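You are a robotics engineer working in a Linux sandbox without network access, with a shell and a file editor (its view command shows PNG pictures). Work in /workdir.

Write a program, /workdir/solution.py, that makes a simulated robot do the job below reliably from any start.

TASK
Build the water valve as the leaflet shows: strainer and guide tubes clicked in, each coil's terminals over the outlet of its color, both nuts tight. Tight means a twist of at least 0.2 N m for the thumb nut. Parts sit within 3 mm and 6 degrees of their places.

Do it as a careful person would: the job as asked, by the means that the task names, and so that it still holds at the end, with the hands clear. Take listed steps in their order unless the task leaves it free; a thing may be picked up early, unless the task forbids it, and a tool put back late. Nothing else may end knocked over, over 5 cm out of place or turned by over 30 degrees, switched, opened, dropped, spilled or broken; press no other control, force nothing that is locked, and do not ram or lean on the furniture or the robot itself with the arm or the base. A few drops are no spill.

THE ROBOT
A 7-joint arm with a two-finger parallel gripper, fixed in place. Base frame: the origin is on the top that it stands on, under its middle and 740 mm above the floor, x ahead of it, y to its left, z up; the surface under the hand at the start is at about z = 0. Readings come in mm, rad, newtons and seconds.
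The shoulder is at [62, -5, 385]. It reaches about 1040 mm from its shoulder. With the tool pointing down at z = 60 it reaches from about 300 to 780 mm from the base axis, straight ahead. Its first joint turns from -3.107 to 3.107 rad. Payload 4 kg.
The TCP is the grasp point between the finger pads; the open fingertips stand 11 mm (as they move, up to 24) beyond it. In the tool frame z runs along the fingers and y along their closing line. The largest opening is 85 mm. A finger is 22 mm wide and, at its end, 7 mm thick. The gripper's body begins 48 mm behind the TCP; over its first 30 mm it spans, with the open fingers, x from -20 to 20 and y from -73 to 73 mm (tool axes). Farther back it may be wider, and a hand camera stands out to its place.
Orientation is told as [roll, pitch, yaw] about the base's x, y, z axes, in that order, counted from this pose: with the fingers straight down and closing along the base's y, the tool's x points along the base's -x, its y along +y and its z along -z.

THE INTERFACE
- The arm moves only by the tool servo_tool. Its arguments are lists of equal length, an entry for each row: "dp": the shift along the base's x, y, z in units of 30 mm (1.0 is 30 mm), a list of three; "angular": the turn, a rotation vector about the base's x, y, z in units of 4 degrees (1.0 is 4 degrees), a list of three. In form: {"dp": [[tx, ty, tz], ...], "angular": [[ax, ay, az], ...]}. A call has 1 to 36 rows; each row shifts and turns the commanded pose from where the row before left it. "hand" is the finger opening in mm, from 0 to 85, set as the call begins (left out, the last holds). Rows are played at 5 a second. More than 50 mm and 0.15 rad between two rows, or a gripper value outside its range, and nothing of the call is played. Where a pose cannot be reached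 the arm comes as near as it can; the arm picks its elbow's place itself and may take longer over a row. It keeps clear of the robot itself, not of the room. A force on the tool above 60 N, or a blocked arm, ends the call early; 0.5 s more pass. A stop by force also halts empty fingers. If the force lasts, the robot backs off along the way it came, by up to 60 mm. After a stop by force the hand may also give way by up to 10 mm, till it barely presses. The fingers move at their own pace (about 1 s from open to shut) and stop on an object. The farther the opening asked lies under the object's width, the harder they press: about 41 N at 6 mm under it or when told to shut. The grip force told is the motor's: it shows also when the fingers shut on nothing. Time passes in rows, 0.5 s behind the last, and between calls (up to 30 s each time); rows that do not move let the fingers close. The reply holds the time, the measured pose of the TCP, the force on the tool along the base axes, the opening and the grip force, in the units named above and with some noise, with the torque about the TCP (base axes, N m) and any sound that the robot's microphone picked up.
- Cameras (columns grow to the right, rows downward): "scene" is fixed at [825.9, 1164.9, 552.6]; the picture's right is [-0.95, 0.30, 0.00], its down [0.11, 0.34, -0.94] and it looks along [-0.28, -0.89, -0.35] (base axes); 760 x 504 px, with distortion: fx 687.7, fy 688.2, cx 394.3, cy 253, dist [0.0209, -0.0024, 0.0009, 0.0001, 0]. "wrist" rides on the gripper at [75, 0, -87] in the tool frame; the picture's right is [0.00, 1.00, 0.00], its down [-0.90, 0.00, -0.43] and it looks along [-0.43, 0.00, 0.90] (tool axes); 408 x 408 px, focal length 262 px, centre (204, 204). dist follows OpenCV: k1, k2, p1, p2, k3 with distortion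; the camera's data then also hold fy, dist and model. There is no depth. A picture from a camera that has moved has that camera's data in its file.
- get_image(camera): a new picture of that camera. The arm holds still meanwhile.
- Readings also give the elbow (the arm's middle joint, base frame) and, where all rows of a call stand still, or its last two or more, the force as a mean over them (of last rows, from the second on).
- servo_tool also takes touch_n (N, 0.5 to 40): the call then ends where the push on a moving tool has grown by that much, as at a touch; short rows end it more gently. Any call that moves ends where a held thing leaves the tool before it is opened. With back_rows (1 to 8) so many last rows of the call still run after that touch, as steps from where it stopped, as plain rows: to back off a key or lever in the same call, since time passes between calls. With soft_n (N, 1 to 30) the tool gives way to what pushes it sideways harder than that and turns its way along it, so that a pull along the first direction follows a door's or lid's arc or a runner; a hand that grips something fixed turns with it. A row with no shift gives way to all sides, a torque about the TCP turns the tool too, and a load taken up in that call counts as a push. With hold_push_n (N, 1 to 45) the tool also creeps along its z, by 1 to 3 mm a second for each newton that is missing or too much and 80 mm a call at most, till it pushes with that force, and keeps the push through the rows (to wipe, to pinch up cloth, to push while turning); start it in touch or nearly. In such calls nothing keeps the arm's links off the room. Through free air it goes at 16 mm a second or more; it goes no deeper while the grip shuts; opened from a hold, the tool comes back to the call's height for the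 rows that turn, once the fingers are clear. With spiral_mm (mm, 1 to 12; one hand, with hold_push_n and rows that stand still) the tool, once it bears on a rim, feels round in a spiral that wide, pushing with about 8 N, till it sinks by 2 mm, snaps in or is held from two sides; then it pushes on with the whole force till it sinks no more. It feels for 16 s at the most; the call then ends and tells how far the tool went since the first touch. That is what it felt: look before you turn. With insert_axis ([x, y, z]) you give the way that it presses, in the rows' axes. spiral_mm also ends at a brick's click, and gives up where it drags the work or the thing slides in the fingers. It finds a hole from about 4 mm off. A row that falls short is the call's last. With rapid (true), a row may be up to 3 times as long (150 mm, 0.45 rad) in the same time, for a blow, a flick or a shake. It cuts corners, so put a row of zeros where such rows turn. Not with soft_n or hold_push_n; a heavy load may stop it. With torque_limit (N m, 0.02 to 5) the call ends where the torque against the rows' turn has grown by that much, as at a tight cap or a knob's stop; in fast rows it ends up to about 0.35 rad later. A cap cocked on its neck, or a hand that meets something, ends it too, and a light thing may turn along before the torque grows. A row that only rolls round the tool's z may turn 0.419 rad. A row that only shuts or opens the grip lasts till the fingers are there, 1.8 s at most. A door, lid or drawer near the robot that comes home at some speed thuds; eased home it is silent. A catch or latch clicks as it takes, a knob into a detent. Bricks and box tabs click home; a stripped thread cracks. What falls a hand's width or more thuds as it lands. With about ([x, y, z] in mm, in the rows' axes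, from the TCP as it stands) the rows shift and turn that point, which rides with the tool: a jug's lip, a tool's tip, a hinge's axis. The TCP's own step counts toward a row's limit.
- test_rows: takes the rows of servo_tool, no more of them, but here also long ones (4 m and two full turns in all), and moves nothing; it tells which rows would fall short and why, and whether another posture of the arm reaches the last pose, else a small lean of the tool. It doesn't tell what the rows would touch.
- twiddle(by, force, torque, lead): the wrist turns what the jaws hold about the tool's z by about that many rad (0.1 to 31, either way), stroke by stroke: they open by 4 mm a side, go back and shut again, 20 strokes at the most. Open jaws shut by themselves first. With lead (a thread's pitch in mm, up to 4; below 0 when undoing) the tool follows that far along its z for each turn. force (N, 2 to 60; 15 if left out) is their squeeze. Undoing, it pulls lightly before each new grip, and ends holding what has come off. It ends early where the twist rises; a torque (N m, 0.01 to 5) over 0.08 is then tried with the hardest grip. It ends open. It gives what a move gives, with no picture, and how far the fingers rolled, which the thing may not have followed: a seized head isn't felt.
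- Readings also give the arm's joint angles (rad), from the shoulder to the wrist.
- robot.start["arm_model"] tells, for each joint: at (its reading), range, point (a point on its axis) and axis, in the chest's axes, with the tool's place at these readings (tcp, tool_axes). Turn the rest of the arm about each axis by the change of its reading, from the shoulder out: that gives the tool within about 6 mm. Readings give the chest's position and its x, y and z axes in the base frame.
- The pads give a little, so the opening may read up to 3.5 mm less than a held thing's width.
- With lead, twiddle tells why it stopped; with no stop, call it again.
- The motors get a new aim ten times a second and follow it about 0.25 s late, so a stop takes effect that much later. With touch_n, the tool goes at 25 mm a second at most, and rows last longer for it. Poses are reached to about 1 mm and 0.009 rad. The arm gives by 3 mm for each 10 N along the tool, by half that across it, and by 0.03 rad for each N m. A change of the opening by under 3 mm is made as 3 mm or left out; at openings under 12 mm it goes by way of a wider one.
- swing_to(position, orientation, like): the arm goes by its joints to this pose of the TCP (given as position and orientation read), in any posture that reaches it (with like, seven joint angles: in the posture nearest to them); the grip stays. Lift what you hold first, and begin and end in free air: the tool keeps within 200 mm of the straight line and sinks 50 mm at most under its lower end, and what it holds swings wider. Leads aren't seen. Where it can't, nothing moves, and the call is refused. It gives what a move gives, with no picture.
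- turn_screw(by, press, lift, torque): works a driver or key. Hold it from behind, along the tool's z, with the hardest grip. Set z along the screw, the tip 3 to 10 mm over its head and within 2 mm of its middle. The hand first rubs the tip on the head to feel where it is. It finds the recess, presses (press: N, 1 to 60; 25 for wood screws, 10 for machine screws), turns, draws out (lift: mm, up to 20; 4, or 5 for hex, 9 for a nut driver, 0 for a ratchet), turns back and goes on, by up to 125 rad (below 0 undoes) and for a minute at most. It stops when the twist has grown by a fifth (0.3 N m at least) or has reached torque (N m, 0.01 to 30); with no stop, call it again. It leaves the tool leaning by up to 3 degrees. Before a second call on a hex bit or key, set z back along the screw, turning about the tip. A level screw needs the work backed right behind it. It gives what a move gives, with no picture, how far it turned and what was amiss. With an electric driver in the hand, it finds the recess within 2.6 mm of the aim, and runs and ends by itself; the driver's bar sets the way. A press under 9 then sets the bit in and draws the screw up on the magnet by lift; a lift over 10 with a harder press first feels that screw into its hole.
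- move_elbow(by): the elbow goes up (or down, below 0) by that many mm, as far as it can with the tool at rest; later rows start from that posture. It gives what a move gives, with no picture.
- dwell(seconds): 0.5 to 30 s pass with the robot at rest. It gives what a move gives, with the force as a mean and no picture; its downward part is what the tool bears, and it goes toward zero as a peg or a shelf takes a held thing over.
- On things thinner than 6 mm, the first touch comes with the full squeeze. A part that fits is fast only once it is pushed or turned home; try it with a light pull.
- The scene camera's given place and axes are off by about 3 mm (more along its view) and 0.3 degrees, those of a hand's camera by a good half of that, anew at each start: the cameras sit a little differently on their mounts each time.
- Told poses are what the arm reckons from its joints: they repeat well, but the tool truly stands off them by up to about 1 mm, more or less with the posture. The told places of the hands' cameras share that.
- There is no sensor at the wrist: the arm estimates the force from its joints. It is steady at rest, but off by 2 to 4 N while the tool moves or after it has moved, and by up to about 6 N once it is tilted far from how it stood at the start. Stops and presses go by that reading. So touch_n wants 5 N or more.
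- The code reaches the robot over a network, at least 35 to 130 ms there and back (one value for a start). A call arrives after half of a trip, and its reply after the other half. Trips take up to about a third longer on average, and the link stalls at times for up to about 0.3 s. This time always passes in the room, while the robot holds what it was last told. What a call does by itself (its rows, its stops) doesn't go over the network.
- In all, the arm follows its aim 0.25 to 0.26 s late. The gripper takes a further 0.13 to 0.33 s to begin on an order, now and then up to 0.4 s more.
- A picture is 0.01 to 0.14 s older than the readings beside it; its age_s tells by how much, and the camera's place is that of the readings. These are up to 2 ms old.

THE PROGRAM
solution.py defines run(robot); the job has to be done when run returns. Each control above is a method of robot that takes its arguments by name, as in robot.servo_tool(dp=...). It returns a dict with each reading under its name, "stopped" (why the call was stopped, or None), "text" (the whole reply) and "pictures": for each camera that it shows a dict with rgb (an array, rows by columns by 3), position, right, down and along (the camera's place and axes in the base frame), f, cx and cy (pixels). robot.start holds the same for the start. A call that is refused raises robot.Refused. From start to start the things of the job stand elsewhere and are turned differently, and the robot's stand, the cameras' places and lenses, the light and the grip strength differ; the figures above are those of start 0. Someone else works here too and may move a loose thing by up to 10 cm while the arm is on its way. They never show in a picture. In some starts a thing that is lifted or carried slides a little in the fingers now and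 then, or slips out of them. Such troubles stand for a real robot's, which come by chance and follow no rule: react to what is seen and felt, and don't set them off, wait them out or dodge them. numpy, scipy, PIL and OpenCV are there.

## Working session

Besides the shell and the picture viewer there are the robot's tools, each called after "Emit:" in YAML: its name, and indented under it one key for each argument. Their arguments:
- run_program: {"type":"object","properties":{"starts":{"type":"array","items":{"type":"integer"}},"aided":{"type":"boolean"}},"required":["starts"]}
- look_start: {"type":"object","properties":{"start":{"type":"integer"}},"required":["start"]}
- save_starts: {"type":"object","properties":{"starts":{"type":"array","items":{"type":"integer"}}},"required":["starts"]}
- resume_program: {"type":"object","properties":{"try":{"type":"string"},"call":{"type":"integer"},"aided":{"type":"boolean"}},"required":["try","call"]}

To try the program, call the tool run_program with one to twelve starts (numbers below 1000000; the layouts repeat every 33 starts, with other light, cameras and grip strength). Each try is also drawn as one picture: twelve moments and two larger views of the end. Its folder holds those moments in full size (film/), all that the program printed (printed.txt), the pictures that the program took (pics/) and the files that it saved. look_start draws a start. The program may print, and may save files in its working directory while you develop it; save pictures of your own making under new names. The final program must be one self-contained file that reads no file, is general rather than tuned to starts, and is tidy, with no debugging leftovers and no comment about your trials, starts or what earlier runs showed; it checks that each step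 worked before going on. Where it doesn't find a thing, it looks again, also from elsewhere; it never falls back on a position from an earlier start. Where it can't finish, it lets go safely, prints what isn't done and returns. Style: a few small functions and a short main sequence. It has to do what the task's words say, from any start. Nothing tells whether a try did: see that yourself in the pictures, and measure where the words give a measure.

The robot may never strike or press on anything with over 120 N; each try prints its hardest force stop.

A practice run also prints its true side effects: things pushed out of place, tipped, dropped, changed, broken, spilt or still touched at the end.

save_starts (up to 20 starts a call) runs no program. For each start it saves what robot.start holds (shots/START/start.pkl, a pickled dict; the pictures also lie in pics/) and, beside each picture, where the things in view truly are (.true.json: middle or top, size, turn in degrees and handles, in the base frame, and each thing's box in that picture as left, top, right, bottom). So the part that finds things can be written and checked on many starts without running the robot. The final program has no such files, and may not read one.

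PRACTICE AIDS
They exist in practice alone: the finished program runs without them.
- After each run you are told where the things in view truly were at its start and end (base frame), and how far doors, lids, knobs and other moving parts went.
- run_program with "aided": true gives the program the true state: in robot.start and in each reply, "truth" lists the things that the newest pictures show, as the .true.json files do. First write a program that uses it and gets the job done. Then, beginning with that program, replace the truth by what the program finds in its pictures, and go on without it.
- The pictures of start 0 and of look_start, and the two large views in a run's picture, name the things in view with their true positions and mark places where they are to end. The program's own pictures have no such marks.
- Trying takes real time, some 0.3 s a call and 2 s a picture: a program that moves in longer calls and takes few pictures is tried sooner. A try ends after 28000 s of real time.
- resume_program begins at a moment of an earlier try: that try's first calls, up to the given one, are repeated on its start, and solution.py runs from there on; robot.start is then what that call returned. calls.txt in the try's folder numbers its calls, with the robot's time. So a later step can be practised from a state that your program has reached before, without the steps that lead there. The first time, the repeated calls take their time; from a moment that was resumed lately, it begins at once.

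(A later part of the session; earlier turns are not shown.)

```bash
cd /workdir; cat tmp/r14.py; cat tmp/calls.py; cat tmp/crop.py; cat tmp/mont.py
```

```text
from rec import *
r,b=load('044_start1085',13); b.guesses=[]; b.choose()
print('valve yaw',np.degrees(heading(b.valve.pose[:3,0])).round(1))
for n,w in ((297,39),(316,39),(337,39),(341,47),(346,29),(351,38),(355,38)):
    v=r.view(n,w); out=[]
    for s in STEPS[10:13]:
        p=b.built[s]; f=relocate(b,p,v)
        ang=np.degrees(np.arccos(unit(v.eye-p.middle)[2]))
        out.append('-' if not f else '%s yaw %.1f tilt %.1f score %.2f slant %.0f'%(s.kind[:2],np.degrees(rotation_between(p.pose,f.pose)[2]),np.degrees(f.tilt),f.score,ang))
    print(n,' | '.join(out))
import sys,glob,os
def calls(run):
    pics=iter(sorted(int(os.path.basename(f)[:-10]) for f in glob.glob(f'/workdir/runs/{run}/pics/*.png'))[2:])
    out=[];last=0
    for l in open(f'/workdir/runs/{run}/calls.txt'):
        w=l.split()
        if not w or not w[0].isdigit(): continue
        t=float(w[1]); k=w[3]
        out.append((int(w[0]),t,t-last,k,next(pics,None) if k=='get_image' else None)); last=t
    return out
if __name__=='__main__':
    a,b=int(sys.argv[2]),int(sys.argv[3])
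    print(' '.join((f'\n[{n} pic{p}]' if p else f'{"W" if k=="swing_to" else "T" if k=="twiddle" else ""}{d:.1f}') for n,t,d,k,p in calls(sys.argv[1]) if a<=n<=b))
from rec import *
import sys,os
run=sys.argv[1]; pt=np.array([float(x) for x in sys.argv[2].split(',')]); lo=int(sys.argv[3]); hi=int(sys.argv[4]) if len(sys.argv)>4 else 9999
ims=[]
for f in sorted(glob.glob(f'runs/{run}/pics/*_wrist.png')):
    n=int(os.path.basename(f)[:-10])
    if not lo<=n<=hi: continue
    p=json.load(open(f[:-3]+'json')); p['rgb']=im=cv2.imread(f); c=Camera(p)
    u,v=c.project(pt); d=norm(c.eye-pt)
    if 15<u<393 and 15<v<393 and d<340:
        h=int(45*262/d); im=cv2.copyMakeBorder(im,200,200,200,200,0)[int(v)+200-h:int(v)+200+h,int(u)+200-h:int(u)+200+h]
        im=cv2.resize((255*(im/255.)**0.7).astype(np.uint8),(240,240),interpolation=cv2.INTER_CUBIC); cv2.putText(im,f'{n} d{d:.0f}',(4,16),0,0.5,(0,255,255),1); ims.append(im)
ims=ims[:15]
while len(ims)%5: ims.append(0*ims[0])
cv2.imwrite('tmp/a.png',np.vstack([np.hstack(ims[i:i+5]) for i in range(0,len(ims),5)]))
import os,sys,cv2,numpy as np,glob
run=sys.argv[1]; ns=[int(x) for x in sys.argv[2].split(',')]
x0,y0,x1,y1=[int(v) for v in sys.argv[3].split(',')] if len(sys.argv)>3 else (0,0,408,408)
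z=float(sys.argv[4]) if len(sys.argv)>4 else 1; cols=int(sys.argv[5]) if len(sys.argv)>5 else 4
ims=[]
for n in ns:
    im=cv2.imread(f'/workdir/runs/{run}/pics/{n:03d}_wrist.png')[y0:y1,x0:x1]
    im=(255*(im/255.)**float(os.environ.get("G",1))).astype(np.uint8); im=cv2.resize(im,None,fx=z,fy=z,interpolation=cv2.INTER_CUBIC); cv2.putText(im,str(n),(4,16),0,0.55,(0,255,255),2); ims.append(im)
while len(ims)%cols: ims.append(0*ims[0])
cv2.imwrite('/workdir/tmp/a.png',np.vstack([np.hstack(ims[i:i+cols]) for i in range(0,len(ims),cols)]))
```

```bash
cd /workdir && export PYTHONPATH=$PYTHONPATH:tmp && cat src/70_work.py src/80_main.py
```

```text
# ---------------------------------------------------------------- handling parts

def check_place(bench, part, view, from_above=False):
    """Sets a part's pose right by a close picture. True if the part is there and has hardly moved."""
    found = relocate(bench, part, view, from_above)
    same = found and norm(found.middle - part.middle) < 6 and norm(rotation_between(part.pose, found.pose)) < 0.25
    if found:
        bench.forget(part)
        part.pose = found.pose
        bench.add(part)
    else:
        print(f"the {part.kind} is not where it was seen")
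        bench.lose(part)
    bench.take_in(view)
    return same


def approach(arm, bench, part, move):
    """Goes to the part and looks at it closely. True if it lies as the move was planned for."""
    arm.travel(move.way, hand=move.grip.opening)
    return (check_place(bench, part, arm.view())
            and hand_room(part.pose @ move.grip.take, move.grip.width, move.grip.opening, bench.besides(part)) > 0.3)


def take(arm, bench, part, grip):
    """Closes the fingers on the part, and notes the grip as it came out."""
    goal = part.pose @ grip.take
    arm.move(goal @ shift(z=12 - BACK))
    if arm.move(goal, touch_n=8):
        arm.move(raised(arm.pose, 1.5))
    arrived = norm(arm.pose[:3, 3] - goal[:3, 3]) < 6
    for _ in range(2):
        if arrived and not arm.holds:
            arm.set_fingers(max(grip.width - 6, 0))
    if not arm.holds or arm.width > grip.width + 2:
        let_go(arm, grip)
        arm.joints.barred.append(goal @ shift(z=-BACK))
        bench.lose(part)
        raise Trouble(f"the fingers did not close on the {part.kind}")
    off = inv(goal) @ arm.pose
    tool = grip.tool @ shift(off[0, 3], 0, off[2, 3]) @ turn(Y * rotation_between(np.eye(4), off)[1])
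    arm.load = part.kind, grip._replace(tool=tool)
    bench.forget(part)


def let_go(arm, grip):
    arm.load = None
    arm.set_fingers(grip.width + 9)
    arm.move(arm.pose @ shift(z=-BACK))


def drag(arm, bench, part):
    """Pulls a part out of a tight spot with the shut fingertips."""
    plan = plan_drag(arm, bench, part)
    if not plan:
        bench.lose(part)
        raise Trouble(f"there is no way to get at the {part.kind}")
    arm.travel(plan.way, hand=30)
    before = part.middle
    if check_place(bench, part, arm.view()):
        tool = shift(*part.middle - before) @ plan.tool
        arm.set_fingers(0)
        arm.move(raised(tool, 8))
        arm.move(raised(tool, -5), touch_n=5)
        arm.move(raised(arm.pose, min(0.3 * (arm.reading["ft_force"][2] - 6), 0)))
        arm.move(shift(*plan.pull) @ arm.pose, touch_n=20)
        arm.move(raised(arm.pose, 8))
        arm.move(arm.pose @ shift(z=-BACK))
        bench.forget(part)
        bench.lose(part.moved(plan.pull))
        bench.fallen.add(part.kind)


def carry(arm, bench, places, height):
    """Takes the held part to the best of the places, and stays this high over it. Gives that place."""
    options = itertools.islice(roomy(arm, arm.pose, arm.load[1], places, bench.things), 12)
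    place, way = plan_carry(arm, arm.pose, arm.angles, *arm.load, options, height, bench.things) or (None, None)
    arm.travel(way)
    return place


def sight(arm, bench):
    """Learns from a picture how the part now sits in the fingers. Gives the picture."""
    (kind, grip), view = arm.load, arm.view()
    part = find_in_hand(bench, arm.held, arm.pose, view, min(1, (arm.width + 1) / grip.width))
    arm.load = kind, grip._replace(tool=inv(part.pose) @ arm.pose)
    return view


def set_down(arm, bench, places):
    place = carry(arm, bench, places, HOVER)
    sight(arm, bench)
    kind, grip = arm.load
    goal = place @ grip.rest @ grip.tool
    arm.move(raised(goal, -3), touch_n=6)
    bench.add(Thing(kind, shift(*arm.pose[:2, 3] - goal[:2, 3]) @ place @ grip.rest))
    let_go(arm, grip)


# ---------------------------------------------------------------- building

def seat(arm, kind, goal):
    """Lowers the held part into its place. True if it went in, and with a snap where it has to click."""
    def above():
        return arm.pose[2, 3] - goal[2, 3] - PROUD.get(kind, 0)

    clicks, arm.heard = kind in ("strainer", "tube"), ""
    leeway = 5 if clicks else 2.5
    arm.move(raised(goal, -1.5), touch_n=7)
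    DEV("lowered", arm, goal)
    if above() > leeway:
        arm.press(10, spiral_mm=2.5)
        DEV("spiral", arm, goal)
    if not clicks or above() > leeway:
        return above() <= leeway and (kind != "nut" or above() > -5.5)
    for options in ({}, {"spiral_mm": 2.5}, {}):
        if "snap" not in arm.heard:
            arm.press(45, **options)
            DEV("pressed", arm, goal)
    return "snap" in arm.heard


def still_there(arm, grip):
    """Whether the fingers, sent back to where they have just let go of a part, close on it again."""
    arm.move(arm.pose @ shift(z=BACK - 2), touch_n=8)
    arm.set_fingers(grip.width - 6)
    felt = arm.holds and abs(arm.width - grip.width) < 2
    let_go(arm, grip)
    return felt


def fit(arm, bench, step, places):
    """Puts the held part into the valve and looks whether it sits right. A nut that is held upright is not let go."""
    place = carry(arm, bench, places, step.entry + HOVER)
    for _ in range(3):
        view = sight(arm, bench)
        others = [arm.held, *bench.built.values(), *bench.loose]
        valve = refine(bench.valve, [view], slack(1.5, 1.5, 1, 0.2, 0.2, 0.3), others)[0]
        grip = arm.load[1]
        goal = valve.pose @ inv(bench.valve.pose) @ place @ grip.tool
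        if hand_room(raised(goal, 3), grip.width, grip.width + 5, bench.things) < 0.3:
            raise Trouble(f"the {step.kind} has slid too far in the fingers")
        arm.move(raised(goal, step.entry + 3))
        if seat(arm, step.kind, goal):
            bench.built[step], arm.load = Thing(step.kind, place), None
            if step.kind != "nut" or lean_of(arm.pose) > 0.035:
                let_go(arm, grip)
            if step.kind == "plunger" and not still_there(arm, grip):
                arm.dropped = bench.built.pop(step)
                raise Trouble("the plunger has not stayed in its place")
            if step.kind not in PROUD:
                slanted = "coil" in step.kind and lean_of(arm.pose) > 0.2  # its heading is told only from above
                inspect(arm, bench, [step], [] if slanted else [arm.view()])
            return
        arm.move(raised(goal, step.entry + HOVER))
    raise Trouble(f"the {step.kind} does not go home")


def sits(part, found):
    """Whether a part was found at its place, with a margin on what the task allows."""
    rotation = rotation_between(part.pose, found.pose)
    return (norm(found.middle - part.middle) < 2.8 and found.tilt < rad(5)
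            and (not has_heading(part) or abs(rotation[2]) < rad(3)))


def inspect(arm, bench, steps, views=()):
    """Looks whether the parts of these steps sit in their places. Those that don't count as loose again."""
    doubts = {step: [] for step in steps}
    for view in itertools.chain(views, side_views(arm, bench, apply(bench.valve.pose, steps[0].place))):
        for step in list(doubts):
            found = relocate(bench, bench.built[step], view)
            if found and found.score > min(CLEAR, 0.9 * PARTS[step.kind].least) and sits(bench.built[step], found):
                del doubts[step]
            elif found:
                doubts[step].append(found)
        if not doubts:
            return
    for step, sightings in doubts.items():
        found = max(sightings, key=lambda found: found.score, default=None)
        if not found:
            print(f"the {step.kind} is not in its place")
            bench.lose(bench.built.pop(step))
            bench.fallen.add(step.kind)
        elif not sits(bench.built[step], found):
            print(f"the {bench.built.pop(step).kind} does not sit right")
            bench.add(found)


def uncovered(bench):
    """The steps whose parts sit loosely in the valve with nothing over them."""
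    def fell_into(step):
        place = apply(bench.valve.pose, step.place)
        return any(part.kind == step.kind and part.tilt < 0.3 and norm((part.middle - place)[:2]) < 6 for part in bench.loose)

    steps = [step for step in STEPS if step in bench.built or fell_into(step)]
    return [step for index, step in enumerate(steps) if step in bench.built and step.kind not in PROUD and not any(
        later.place[0] == step.place[0] or "yoke" in (step.kind, later.kind) for later in steps[index + 1:])]


def best_arc(arm, bench, nut):
    """The longest run of tool poses that goes clockwise round the nut with reach and room."""
    hold, runs = HOLDS["nut"][0], []

    def usable(pose):
        return (arm.joints.within_reach(pose) and arm.joints.posture(pose, bench.room) is not None
                and room_cost(pose, hold.width, hold.width + 12, bench.besides(nut)) < np.inf)

    for lean in rad([0, -20, 20, -30, 30]):
        tool = pinch(hold, lean, ((0, 0, 1, 0),), 0)[0]
        poses = [nut.pose @ turn(-Z * spin) @ tool for spin in rad(range(0, 720, 6))]
        runs += [list(run) for good, run in itertools.groupby(poses, usable) if good]
        if runs and not lean:
            break
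    longest = max(runs, key=len, default=[])
    return longest[max(0, len(longest) // 2 - 12):][:24]


def turn_by_strokes(arm, arc):
    """Turns a nut with a leaning hand, to and fro along the arc. True once two strokes have met the twist.

    A leaning arm may feel a twist where there is none, so that only counts after more turns than the thread has.
    """
    width, to_go, stalls = HOLDS["nut"][0].width, PROUD["nut"] + LEAD / 2, 0
    for _ in range(900 // len(arc)):
        level = [raised(pose, max(to_go, 0) / 2) for pose in arc]
        arm.move(level[0])
        arm.set_fingers(width - 6)
        stopped = arm.play([raised(pose, -0.02 * row) for row, pose in enumerate(level[1:])], level[0],
                           torque_limit=4 * TIGHT if to_go > 0 else TIGHT)
        reached = int(np.argmin([norm(rotation_between(arm.pose, pose)) for pose in arc]))
        DEV("stroke %d/%d M%s" % (reached, len(arc), arm.reading["moment"]), arm, level[reached])
        stalls += bool(stopped and to_go <= 0)
        to_go -= LEAD * norm(rotation_between(arc[0], arc[reached])) / (2 * np.pi)
        arm.set_fingers(width + 12)
        if stalls == 2:
            return True
        arm.play(level[reached::-1], level[reached])
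    return False


def twiddle(arm):
    """Runs a nut down with the wrist, draws it tight and turns the wrist off its stop. True if it ended at the twist."""
    to_go = PROUD["nut"] - LEAD / 20
    for force in (20, 20, 20, 40, 40, 40):
        risen = "twist" in (arm.call("twiddle", by=31, force=force, torque=1.4 * TIGHT, lead=LEAD) or "")
        to_go -= LEAD * arm.reading.get("fingers rolled", 0) / (2 * np.pi)
        if risen and to_go < 0:
            break
    arm.call("twiddle", by=0.6, force=60, torque=2 * TIGHT, lead=LEAD)
    arm.move(arm.pose @ turn(Z * min(arm.angles[6] + 2, 0)))
    return risen


def tighten(arm, bench, step):
    """Screws down a nut that sits on its stud, and looks whether it has run down. The hand may still be holding it."""
    nut = bench.built[step]
    if not arm.holds:
        arc = best_arc(arm, bench, nut)
        if len(arc) < 4:
            raise Hopeless("there is no room to turn the nut")
        start = raised(arc[0] if lean_of(arc[0]) > 0.1 else arc[len(arc) // 2], PROUD["nut"] / 2)
        arm.travel(arm.plan(start @ shift(z=-BACK), hand_skin(36), bench.things), hand=36)
        arm.move(start)
    tight = twiddle(arm) if lean_of(arm.pose) < 0.1 else turn_by_strokes(arm, arc)
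    arm.move(arm.pose @ shift(z=-BACK))
    view = arm.view()
    low, high = (edge_scores(nut.moved(Z * up), view, bench.besides(nut), square(1, 0.5))[0].max() for up in (0, PROUD["nut"]))
    DEV("nut low %.2f high %.2f" % (low, high), arm)
    if not tight or high > low + 0.05:
        raise Trouble("the nut is not tight yet")
    bench.tight.add(step)


def look_for(arm, bench, kind):
    """Looks round till all parts of this kind are known, and if that isn't enough, closely at the best hint of one."""
    if bench.missing(kind, 0.06) > 0:
        survey(arm, bench, lambda gain: gain < 2 or bench.missing(kind, 0.06) <= 0)
    hint = bench.hint(kind) if bench.missing(kind, 0.06) > 0 else None
    if hint:
        with contextlib.suppress(Trouble):
            bench.take_in(look_down(arm, bench, hint.middle))


def on_valve(bench, part):
    return bench.floor(part.middle[None])[0] > 20


def pick(arm, bench, kind):
    """The part of this kind to go for next: one that lies on the valve, else a clearly seen one near it."""
    for _ in range(4):
        look_for(arm, bench, kind)
        parts = [part for part in bench.loose if part.kind == kind]
        bench.propped = kind if kind in bench.fallen - {"yoke"} and not parts else None
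        if parts:
            return min(parts, key=lambda part: (not on_valve(bench, part), -min(part.evidence, 0.1),
                                                norm(part.middle - bench.valve.middle)))
        bench.fallen.add(kind)
        bench.unseen += 0.5
    raise Hopeless(f"no {kind} was found")


def advance(arm, bench, step):
    """Fits a part for the step, or sets it down or drags it so that it is easier to fit."""
    part = pick(arm, bench, step.kind)
    if part.score < CLEAR and ("coil" in part.kind or part.kind in bench.fallen or toppled(part)):
        with contextlib.suppress(Trouble):
            check_place(bench, part, look_down(arm, bench, part.middle), from_above=True)
    if part not in bench.loose:
        return
    may_lean = part.kind == "plunger" and on_valve(bench, part)
    fitting = None if may_lean else plan_fitting(arm, bench, part, step)
    move = fitting or plan_layover(arm, bench, part)
    if not move:
        drag(arm, bench, part)
    elif approach(arm, bench, part, move):
        take(arm, bench, part, move.grip)
        if fitting:
            fit(arm, bench, step, move.places)
        else:
            set_down(arm, bench, move.places)


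def free_hand(arm, bench):
    """Sets down what the hand still holds: on a clear spot if it can get to one, else right where it is."""
    if arm.load:
        with contextlib.suppress(Trouble):
            set_down(arm, bench, list(layovers(arm, bench, arm.held, 0)))
    if arm.load:
        arm.move(raised(arm.pose, -arm.held.skin[:, 2].min()), touch_n=6)
        arm.dropped = arm.held
        let_go(arm, arm.load[1])
        arm.joints.barred.append(arm.pose)


def recover(arm, bench):
    """After a mishap: frees the hand, finds what it has lost, and if that was near the valve, looks what still sits there."""
    near = norm((arm.pose[:3, 3] - bench.valve.middle)[:2]) < 140
    free_hand(arm, bench)
    lost, arm.dropped = arm.dropped, None
    if lost:
        bench.lose(lost)
        bench.fallen.add(lost.kind)
        arm.rise(arm.pose[2, 3] + 50)
        look_for(arm, bench, lost.kind)
    if near and uncovered(bench):
        inspect(arm, bench, uncovered(bench))


def open_steps(bench):
    return [step for step in STEPS if step not in bench.built or step.kind == "nut" and step not in bench.tight]


def build(arm, bench):
    """Works on the first step that is not done, till all are or one of them has had too many goes."""
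    goes, shaken = collections.Counter(), False
    while open_steps(bench):
        step = open_steps(bench)[0]
        DEV(step, arm, bench)
        goes[step] += 1
        if goes[step] > 40:
            raise Hopeless(f"the {step.kind} could not be fitted")
        try:
            if shaken:
                recover(arm, bench)
            elif step in bench.built:
                tighten(arm, bench, step)
            else:
                advance(arm, bench, step)
            shaken = False
        except Trouble as trouble:
            print(trouble)
            shaken = True


def withdraw(arm, bench):
    """Leaves the hand empty and well above the table."""
    with contextlib.suppress(Trouble):
        free_hand(arm, bench)
    with contextlib.suppress(Trouble):
        arm.load = None
        arm.set_fingers(min(arm.width + 12, 85))
        arm.rise(230)


def run(robot):
    arm, bench = Arm(robot), None
    try:
        bench = set_up(arm)
        survey(arm, bench, lambda gain: all_found(bench, gain))
        build(arm, bench)
    except Exception as reason:
        print(f"stopping: {reason}")
    withdraw(arm, bench)
    left = open_steps(bench) if bench else STEPS
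    print("not done: " + ", ".join(step.kind for step in left) if left else "the valve is built")
```

```bash
cd /workdir && export PYTHONPATH=$PYTHONPATH:tmp && cat src/60_survey.py; python tmp/calls.py 046_start1095 380 600; G=0.7 python tmp/mont.py 046_start1095 467,472,475,479,486,490,494,499,504,507,510,514 54,54,354,354 1.2 4
```

```text
# ---------------------------------------------------------------- looking round

def overhead(arm, point, height, spin):
    """The tool straight down at a height over a point, spun from where the last joint is at its middle."""
    return shift(*point[:2], height) @ turn(Z * (heading(point - arm.joints.shoulder) + spin + np.pi)) @ DOWN


def go_to_any(arm, poses, things):
    """Takes the empty hand to the first of the poses that it can get to, and opens it wide there."""
    ways = (arm.plan(pose, hand_skin(arm.width), things) for pose in poses
            if arm.joints.within_reach(pose) and clearance(apply(pose, hand_skin(85)), things) > 12)
    arm.travel(next(filter(None, ways), None), hand=85)


def wide_views(arm):
    """Pictures of the whole table: the fixed camera's and the hand's, at first from where it is and then from elsewhere."""
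    yield View(arm.robot.start["pictures"]["scene"])
    yield arm.view(arm.robot.start["pictures"]["wrist"])
    for bearing in rad([0, 35, -35, -70, 65]):
        point = arm.joints.shoulder + apply(turn(Z * bearing), X * 370)
        with contextlib.suppress(Trouble):
            go_to_any(arm, [overhead(arm, point, 350, spin) for spin in (2.6, -2.6)], [Thing("mast", np.eye(4))])
        yield View(arm.robot.get_image(camera="scene")["pictures"]["scene"])
        yield arm.view()


def find_room(arm):
    """The valve and the leaflet, roughly."""
    valve = None
    for view in wide_views(arm):
        valve = find_valve(view) or valve
        leaflet = valve and find_near(Thing("leaflet", valve.pose @ shift(y=195)), view, 160, 4, 24)
        if leaflet:
            return valve, leaflet
    raise Hopeless("the valve and its leaflet were not found")


def set_up(arm):
    """Finds the valve and the leaflet, and learns from the valve how the hand's camera truly sits."""
    valve, leaflet = find_room(arm)
    things, views, fits = Bench(valve, leaflet).things, [], []
    away = valve.middle - arm.joints.shoulder
    over = arm.joints.shoulder + away * max(1, 280 / norm(away[:2]))
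    for spin in np.array([2, 0, -2, -1, 1]) * np.sign(arm.angles[6]):
        if len(fits) < 3:
            with contextlib.suppress(Trouble):
                go_to_any(arm, [overhead(arm, over, height, spin) for height in (150, 200)], things)
                views.append(arm.view())
                fits += filter(None, [find_near(valve, views[-1], 90, 2, 4)])
    if not fits:
        raise Hopeless("the hand's camera does not show the valve")
    middle = fits[0].moved(np.mean([fit.middle for fit in fits], axis=0) - fits[0].middle)
    close, arm.offset = refine(middle, views, slack(10, 10, yaw=3), reaches=(5, 3, 2, 1.5, 1.5, 1.5),
                               mount=slack(2, 2, 2, 0.3, 0.3, 0.3))
    bench = Bench(close, Thing("leaflet", close.pose @ inv(valve.pose) @ leaflet.pose))
    views = [view.at(view.pose @ arm.offset) for view in views]
    table = [bench.cells[(bench.coverage(view) > 0.5) & (bench.floor(bench.cells) == 0)] * (1, 1, 0) for view in views]
    arm.wood = np.median(np.vstack([sample(view.chroma, view.project(points)) for view, points in zip(views, table)]), 0)
    for view in views:
        view.tell_paints(arm.wood)
        bench.take_in(view)
    return bench


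def survey(arm, bench, done):
    """Takes pictures where most of the field is still unseen, till `done`, which is told how much the next would show."""
    poses = [overhead(arm, point, 230 if near > 300 else 140, spin)
             for point, near in zip(bench.cells[::5], bench.near[::5]) for spin in np.arange(-2.5, 2.6, 1)]
    poses = [pose for pose in poses if arm.joints.within_reach(pose)
             and clearance(apply(pose, hand_skin(85)[::5]), bench.assembly + bench.room) > 25]
    view = arm.view()
    bench.take_in(view)
    camera = inv(arm.pose) @ view.pose
    gains = np.array([bench.coverage(view.at(pose @ camera)) for pose in poses])
    for _ in range(16):
        gain = gains @ bench.unseen
        if done(gain.max()):
            return
        best = np.argsort(-gain / [1 + way_cost(arm, arm.pose, pose) for pose in poses])[:60]
        with contextlib.suppress(Trouble):
            go_to_any(arm, [poses[i] for i in best], bench.things)
        bench.take_in(arm.view())


def all_found(bench, gain):
    return gain < 3 or gain < 14 and all(bench.missing(kind, 0.06) <= 0 for kind in PARTS)


def look_down(arm, bench, point):
    """A picture of a point from as nearly straight above as the arm can get."""
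    tools = [overhead(arm, point, 0, spin) @ turn(Y * lean) for spin in np.arange(-2.75, 2.8, 0.5) for lean in (0, 0.25, 0.5)]
    tools = sorted((shift(*Z * 180 - apply(tool, arm.eye)) @ tool for tool in tools),
                   key=lambda tool: way_cost(arm, arm.pose, shift(*point) @ tool))
    slants = [turn(unit(np.cross(Z, point)) * angle) for angle in (0, 0.25, -0.25, 0.5, -0.5, 0.8)]
    go_to_any(arm, [shift(*point) @ slant @ tool for slant in slants for tool in tools], bench.things)
    return arm.view()


def side_views(arm, bench, point):
    """Close pictures of a point of the valve, from one side after another."""
    for spin in np.array([2.4, 0.8, -0.8, -2.4]) * np.sign(arm.angles[6]):
        tools = [overhead(arm, point, height, spin) @ turn(Y * lean) for height in (135, 180) for lean in (0, 0.3, -0.3)]
        with contextlib.suppress(Trouble):
            go_to_any(arm, tools, bench.things)
            yield arm.view()


def relocate(bench, part, view, from_above=False):
    """The part as a close picture shows it, or None where it is not about its place. Headings are told from above."""
    others = bench.besides(part)
    view = view.without([thing for thing in bench.assembly if thing is not part], [part] if part in bench.loose else [])
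    yaws = range(0, 360, 4) if from_above else [0] if "coil" in part.kind and part in bench.loose else range(-12, 13, 4)
    guesses = [part.moved(0, Z * yaw) for yaw in rad(yaws if has_heading(part) else [0])]
    guesses = best_shifts(guesses, view, square(9, 1), others)[:2]
    plays = [(slack(2, 2, 2, 5, 5, 5), 0.06)]
    if part.tilt < 0.02:
        plays.append((slack(2, 2, 0.3, yaw=4 * has_heading(part)), 0))
    fits = [(refine(guess, [view], play, others)[0], doubt) for guess in guesses for play, doubt in plays]
    if part.tilt < 0.02 and part not in bench.assembly:  # what is all but upright stands flat on its ground
        fits = [(fit, doubt) for fit, doubt in fits if not doubt or fit.tilt > 0.1]
    open_minded = from_above if part.kind == "plunger" else part.kind in bench.fallen
    if open_minded:
        firm = [thing for thing in others if thing in bench.assembly or thing.kind == "holder"]
        fits += [(fit, 0.05) for fit in bench.search(view, part.kind, view.project(part.middle))
                 if not any(overlap(fit, thing) for thing in firm)]
        fits += [(refine(fit.moved(0, Z * np.pi), [view], slack(2, 2, yaw=4), others)[0], doubt)
                 for fit, doubt in fits if toppled(fit)]
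    gains = {}
    for fit, doubt in fits:
        fit.score = match(fit, view, others)[0]
        gains[fit] = (fit.score - doubt - 0.2) * edge_scores(fit, view, others)[2]
        for earlier in bench.views[-1:] if open_minded and part.kind != "plunger" else ():
            gains[fit] += max(match(fit, earlier, others, leeway=2)[0] - 0.25, 0) * edge_scores(fit, earlier, others)[2]
    found = max(gains, key=gains.get, default=None)
    return found if found and found.score > 0.7 * PARTS[part.kind].least else None


def find_in_hand(bench, part, tool, view, squash):
    """The held part as the picture shows it. It may have slid or tipped between the pads, and a soft one is squashed."""
    axes, rated, view = tool[:3, :3].T, [], view.without(bench.assembly)
    pinched = inv(part.pose) @ tool @ np.diag([1, squash, 1, 1]) @ inv(tool) @ part.pose
    aside = 1 if part.kind == "plunger" else 5  # between the pads a plunger shows too little to tell more
    slides = np.array([(x, 0, z) for x in np.arange(-aside, aside + 0.1, 0.5) for z in range(-2, 13, 2)])
    for pitch in range(-15, 16, 3):
        guess = Thing(part.kind, part.pose @ pinched).moved(0, axes[1] * rad(pitch))
        scores, _, count = edge_scores(guess, view, bench.things, slides @ axes)
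        scores = scores - (abs(slides) @ (0.15, 0, 0.2) + 0.2 * abs(pitch)) / np.sqrt(count + 1)
        rated.append((scores.max(), guess.moved(slides[scores.argmax()] @ axes)))
    play = np.vstack([slack(0.7, 0.3, 0.3, 0.3, 0.7) @ np.kron(np.eye(2), axes),
                      np.append(0 * Z, part.pose[:3, 2] * (0.1 if "coil" in part.kind else 0.01 * has_heading(part)))])
    found = refine(max(rated, key=lambda pair: pair[0])[1], [view], play, bench.things, (5, 3, 2, 1.5, 1.5))[0]
    found, doubt = Thing(part.kind, found.pose @ inv(pinched)), 0.5 + 4 * (1 - squash)
    return found.moved(-axes[0] * np.clip((found.middle - part.middle) @ axes[0], -doubt, doubt))
0.8 
[381 pic420] 4.4 2.1 2.3 2.6 1.2 
[387 pic426] W12.6 1.3 
[390 pic429] 1.3 W1.6 1.0 
[394 pic433] 6.4 W3.4 0.8 
[398 pic437] W5.3 1.3 
[401 pic441] 5.2 W1.9 0.7 
[405 pic445] 4.8 2.0 2.0 5.8 
[410 pic450] 1.8 1.1 1.0 1.1 W4.9 1.3 
[417 pic457] 6.2 W1.4 0.8 
[421 pic461] 4.2 2.0 2.1 4.7 
[426 pic467] 1.2 2.4 1.2 1.2 
[431 pic472] W8.1 1.3 
[434 pic475] 3.8 W2.4 0.8 
[438 pic479] 1.0 2.1 2.0 2.9 W4.6 1.1 
[445 pic486] W20.2 1.2 
[448 pic490] 4.2 W3.7 0.8 
[452 pic494] 2.9 2.0 1.9 3.7 
[457 pic499] 1.2 2.4 1.1 1.0 
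[462 pic504] W8.4 1.3 
[465 pic507] W9.3 0.8 
[468 pic510] 4.7 W2.8 1.1 
[472 pic514] 1.3 2.0 1.9 1.9 1.2 
[478 pic521] W4.9 1.2 
[481 pic524] 4.6 W2.1 0.8 
[485 pic528] 2.3 2.0 1.9 4.8 
[490 pic533] 1.5 1.5 1.2 1.1 
[495 pic538] W5.6 1.4 
[498 pic541] 3.6 W2.3 1.1 
[502 pic545] 0.8 2.1 2.0 3.4 
[507 pic551] 1.1 1.5 T66.4 T60.5 T52.8 T6.1 0.7 1.0 
[516 pic562] W5.5 1.3 
[519 pic565] 0.9 2.1 1.8 4.7 
[524 pic570] 1.3 1.4 T65.0 T59.8 T54.4 T6.1 0.7 1.0 
[533 pic581] 1.2 1.2
```

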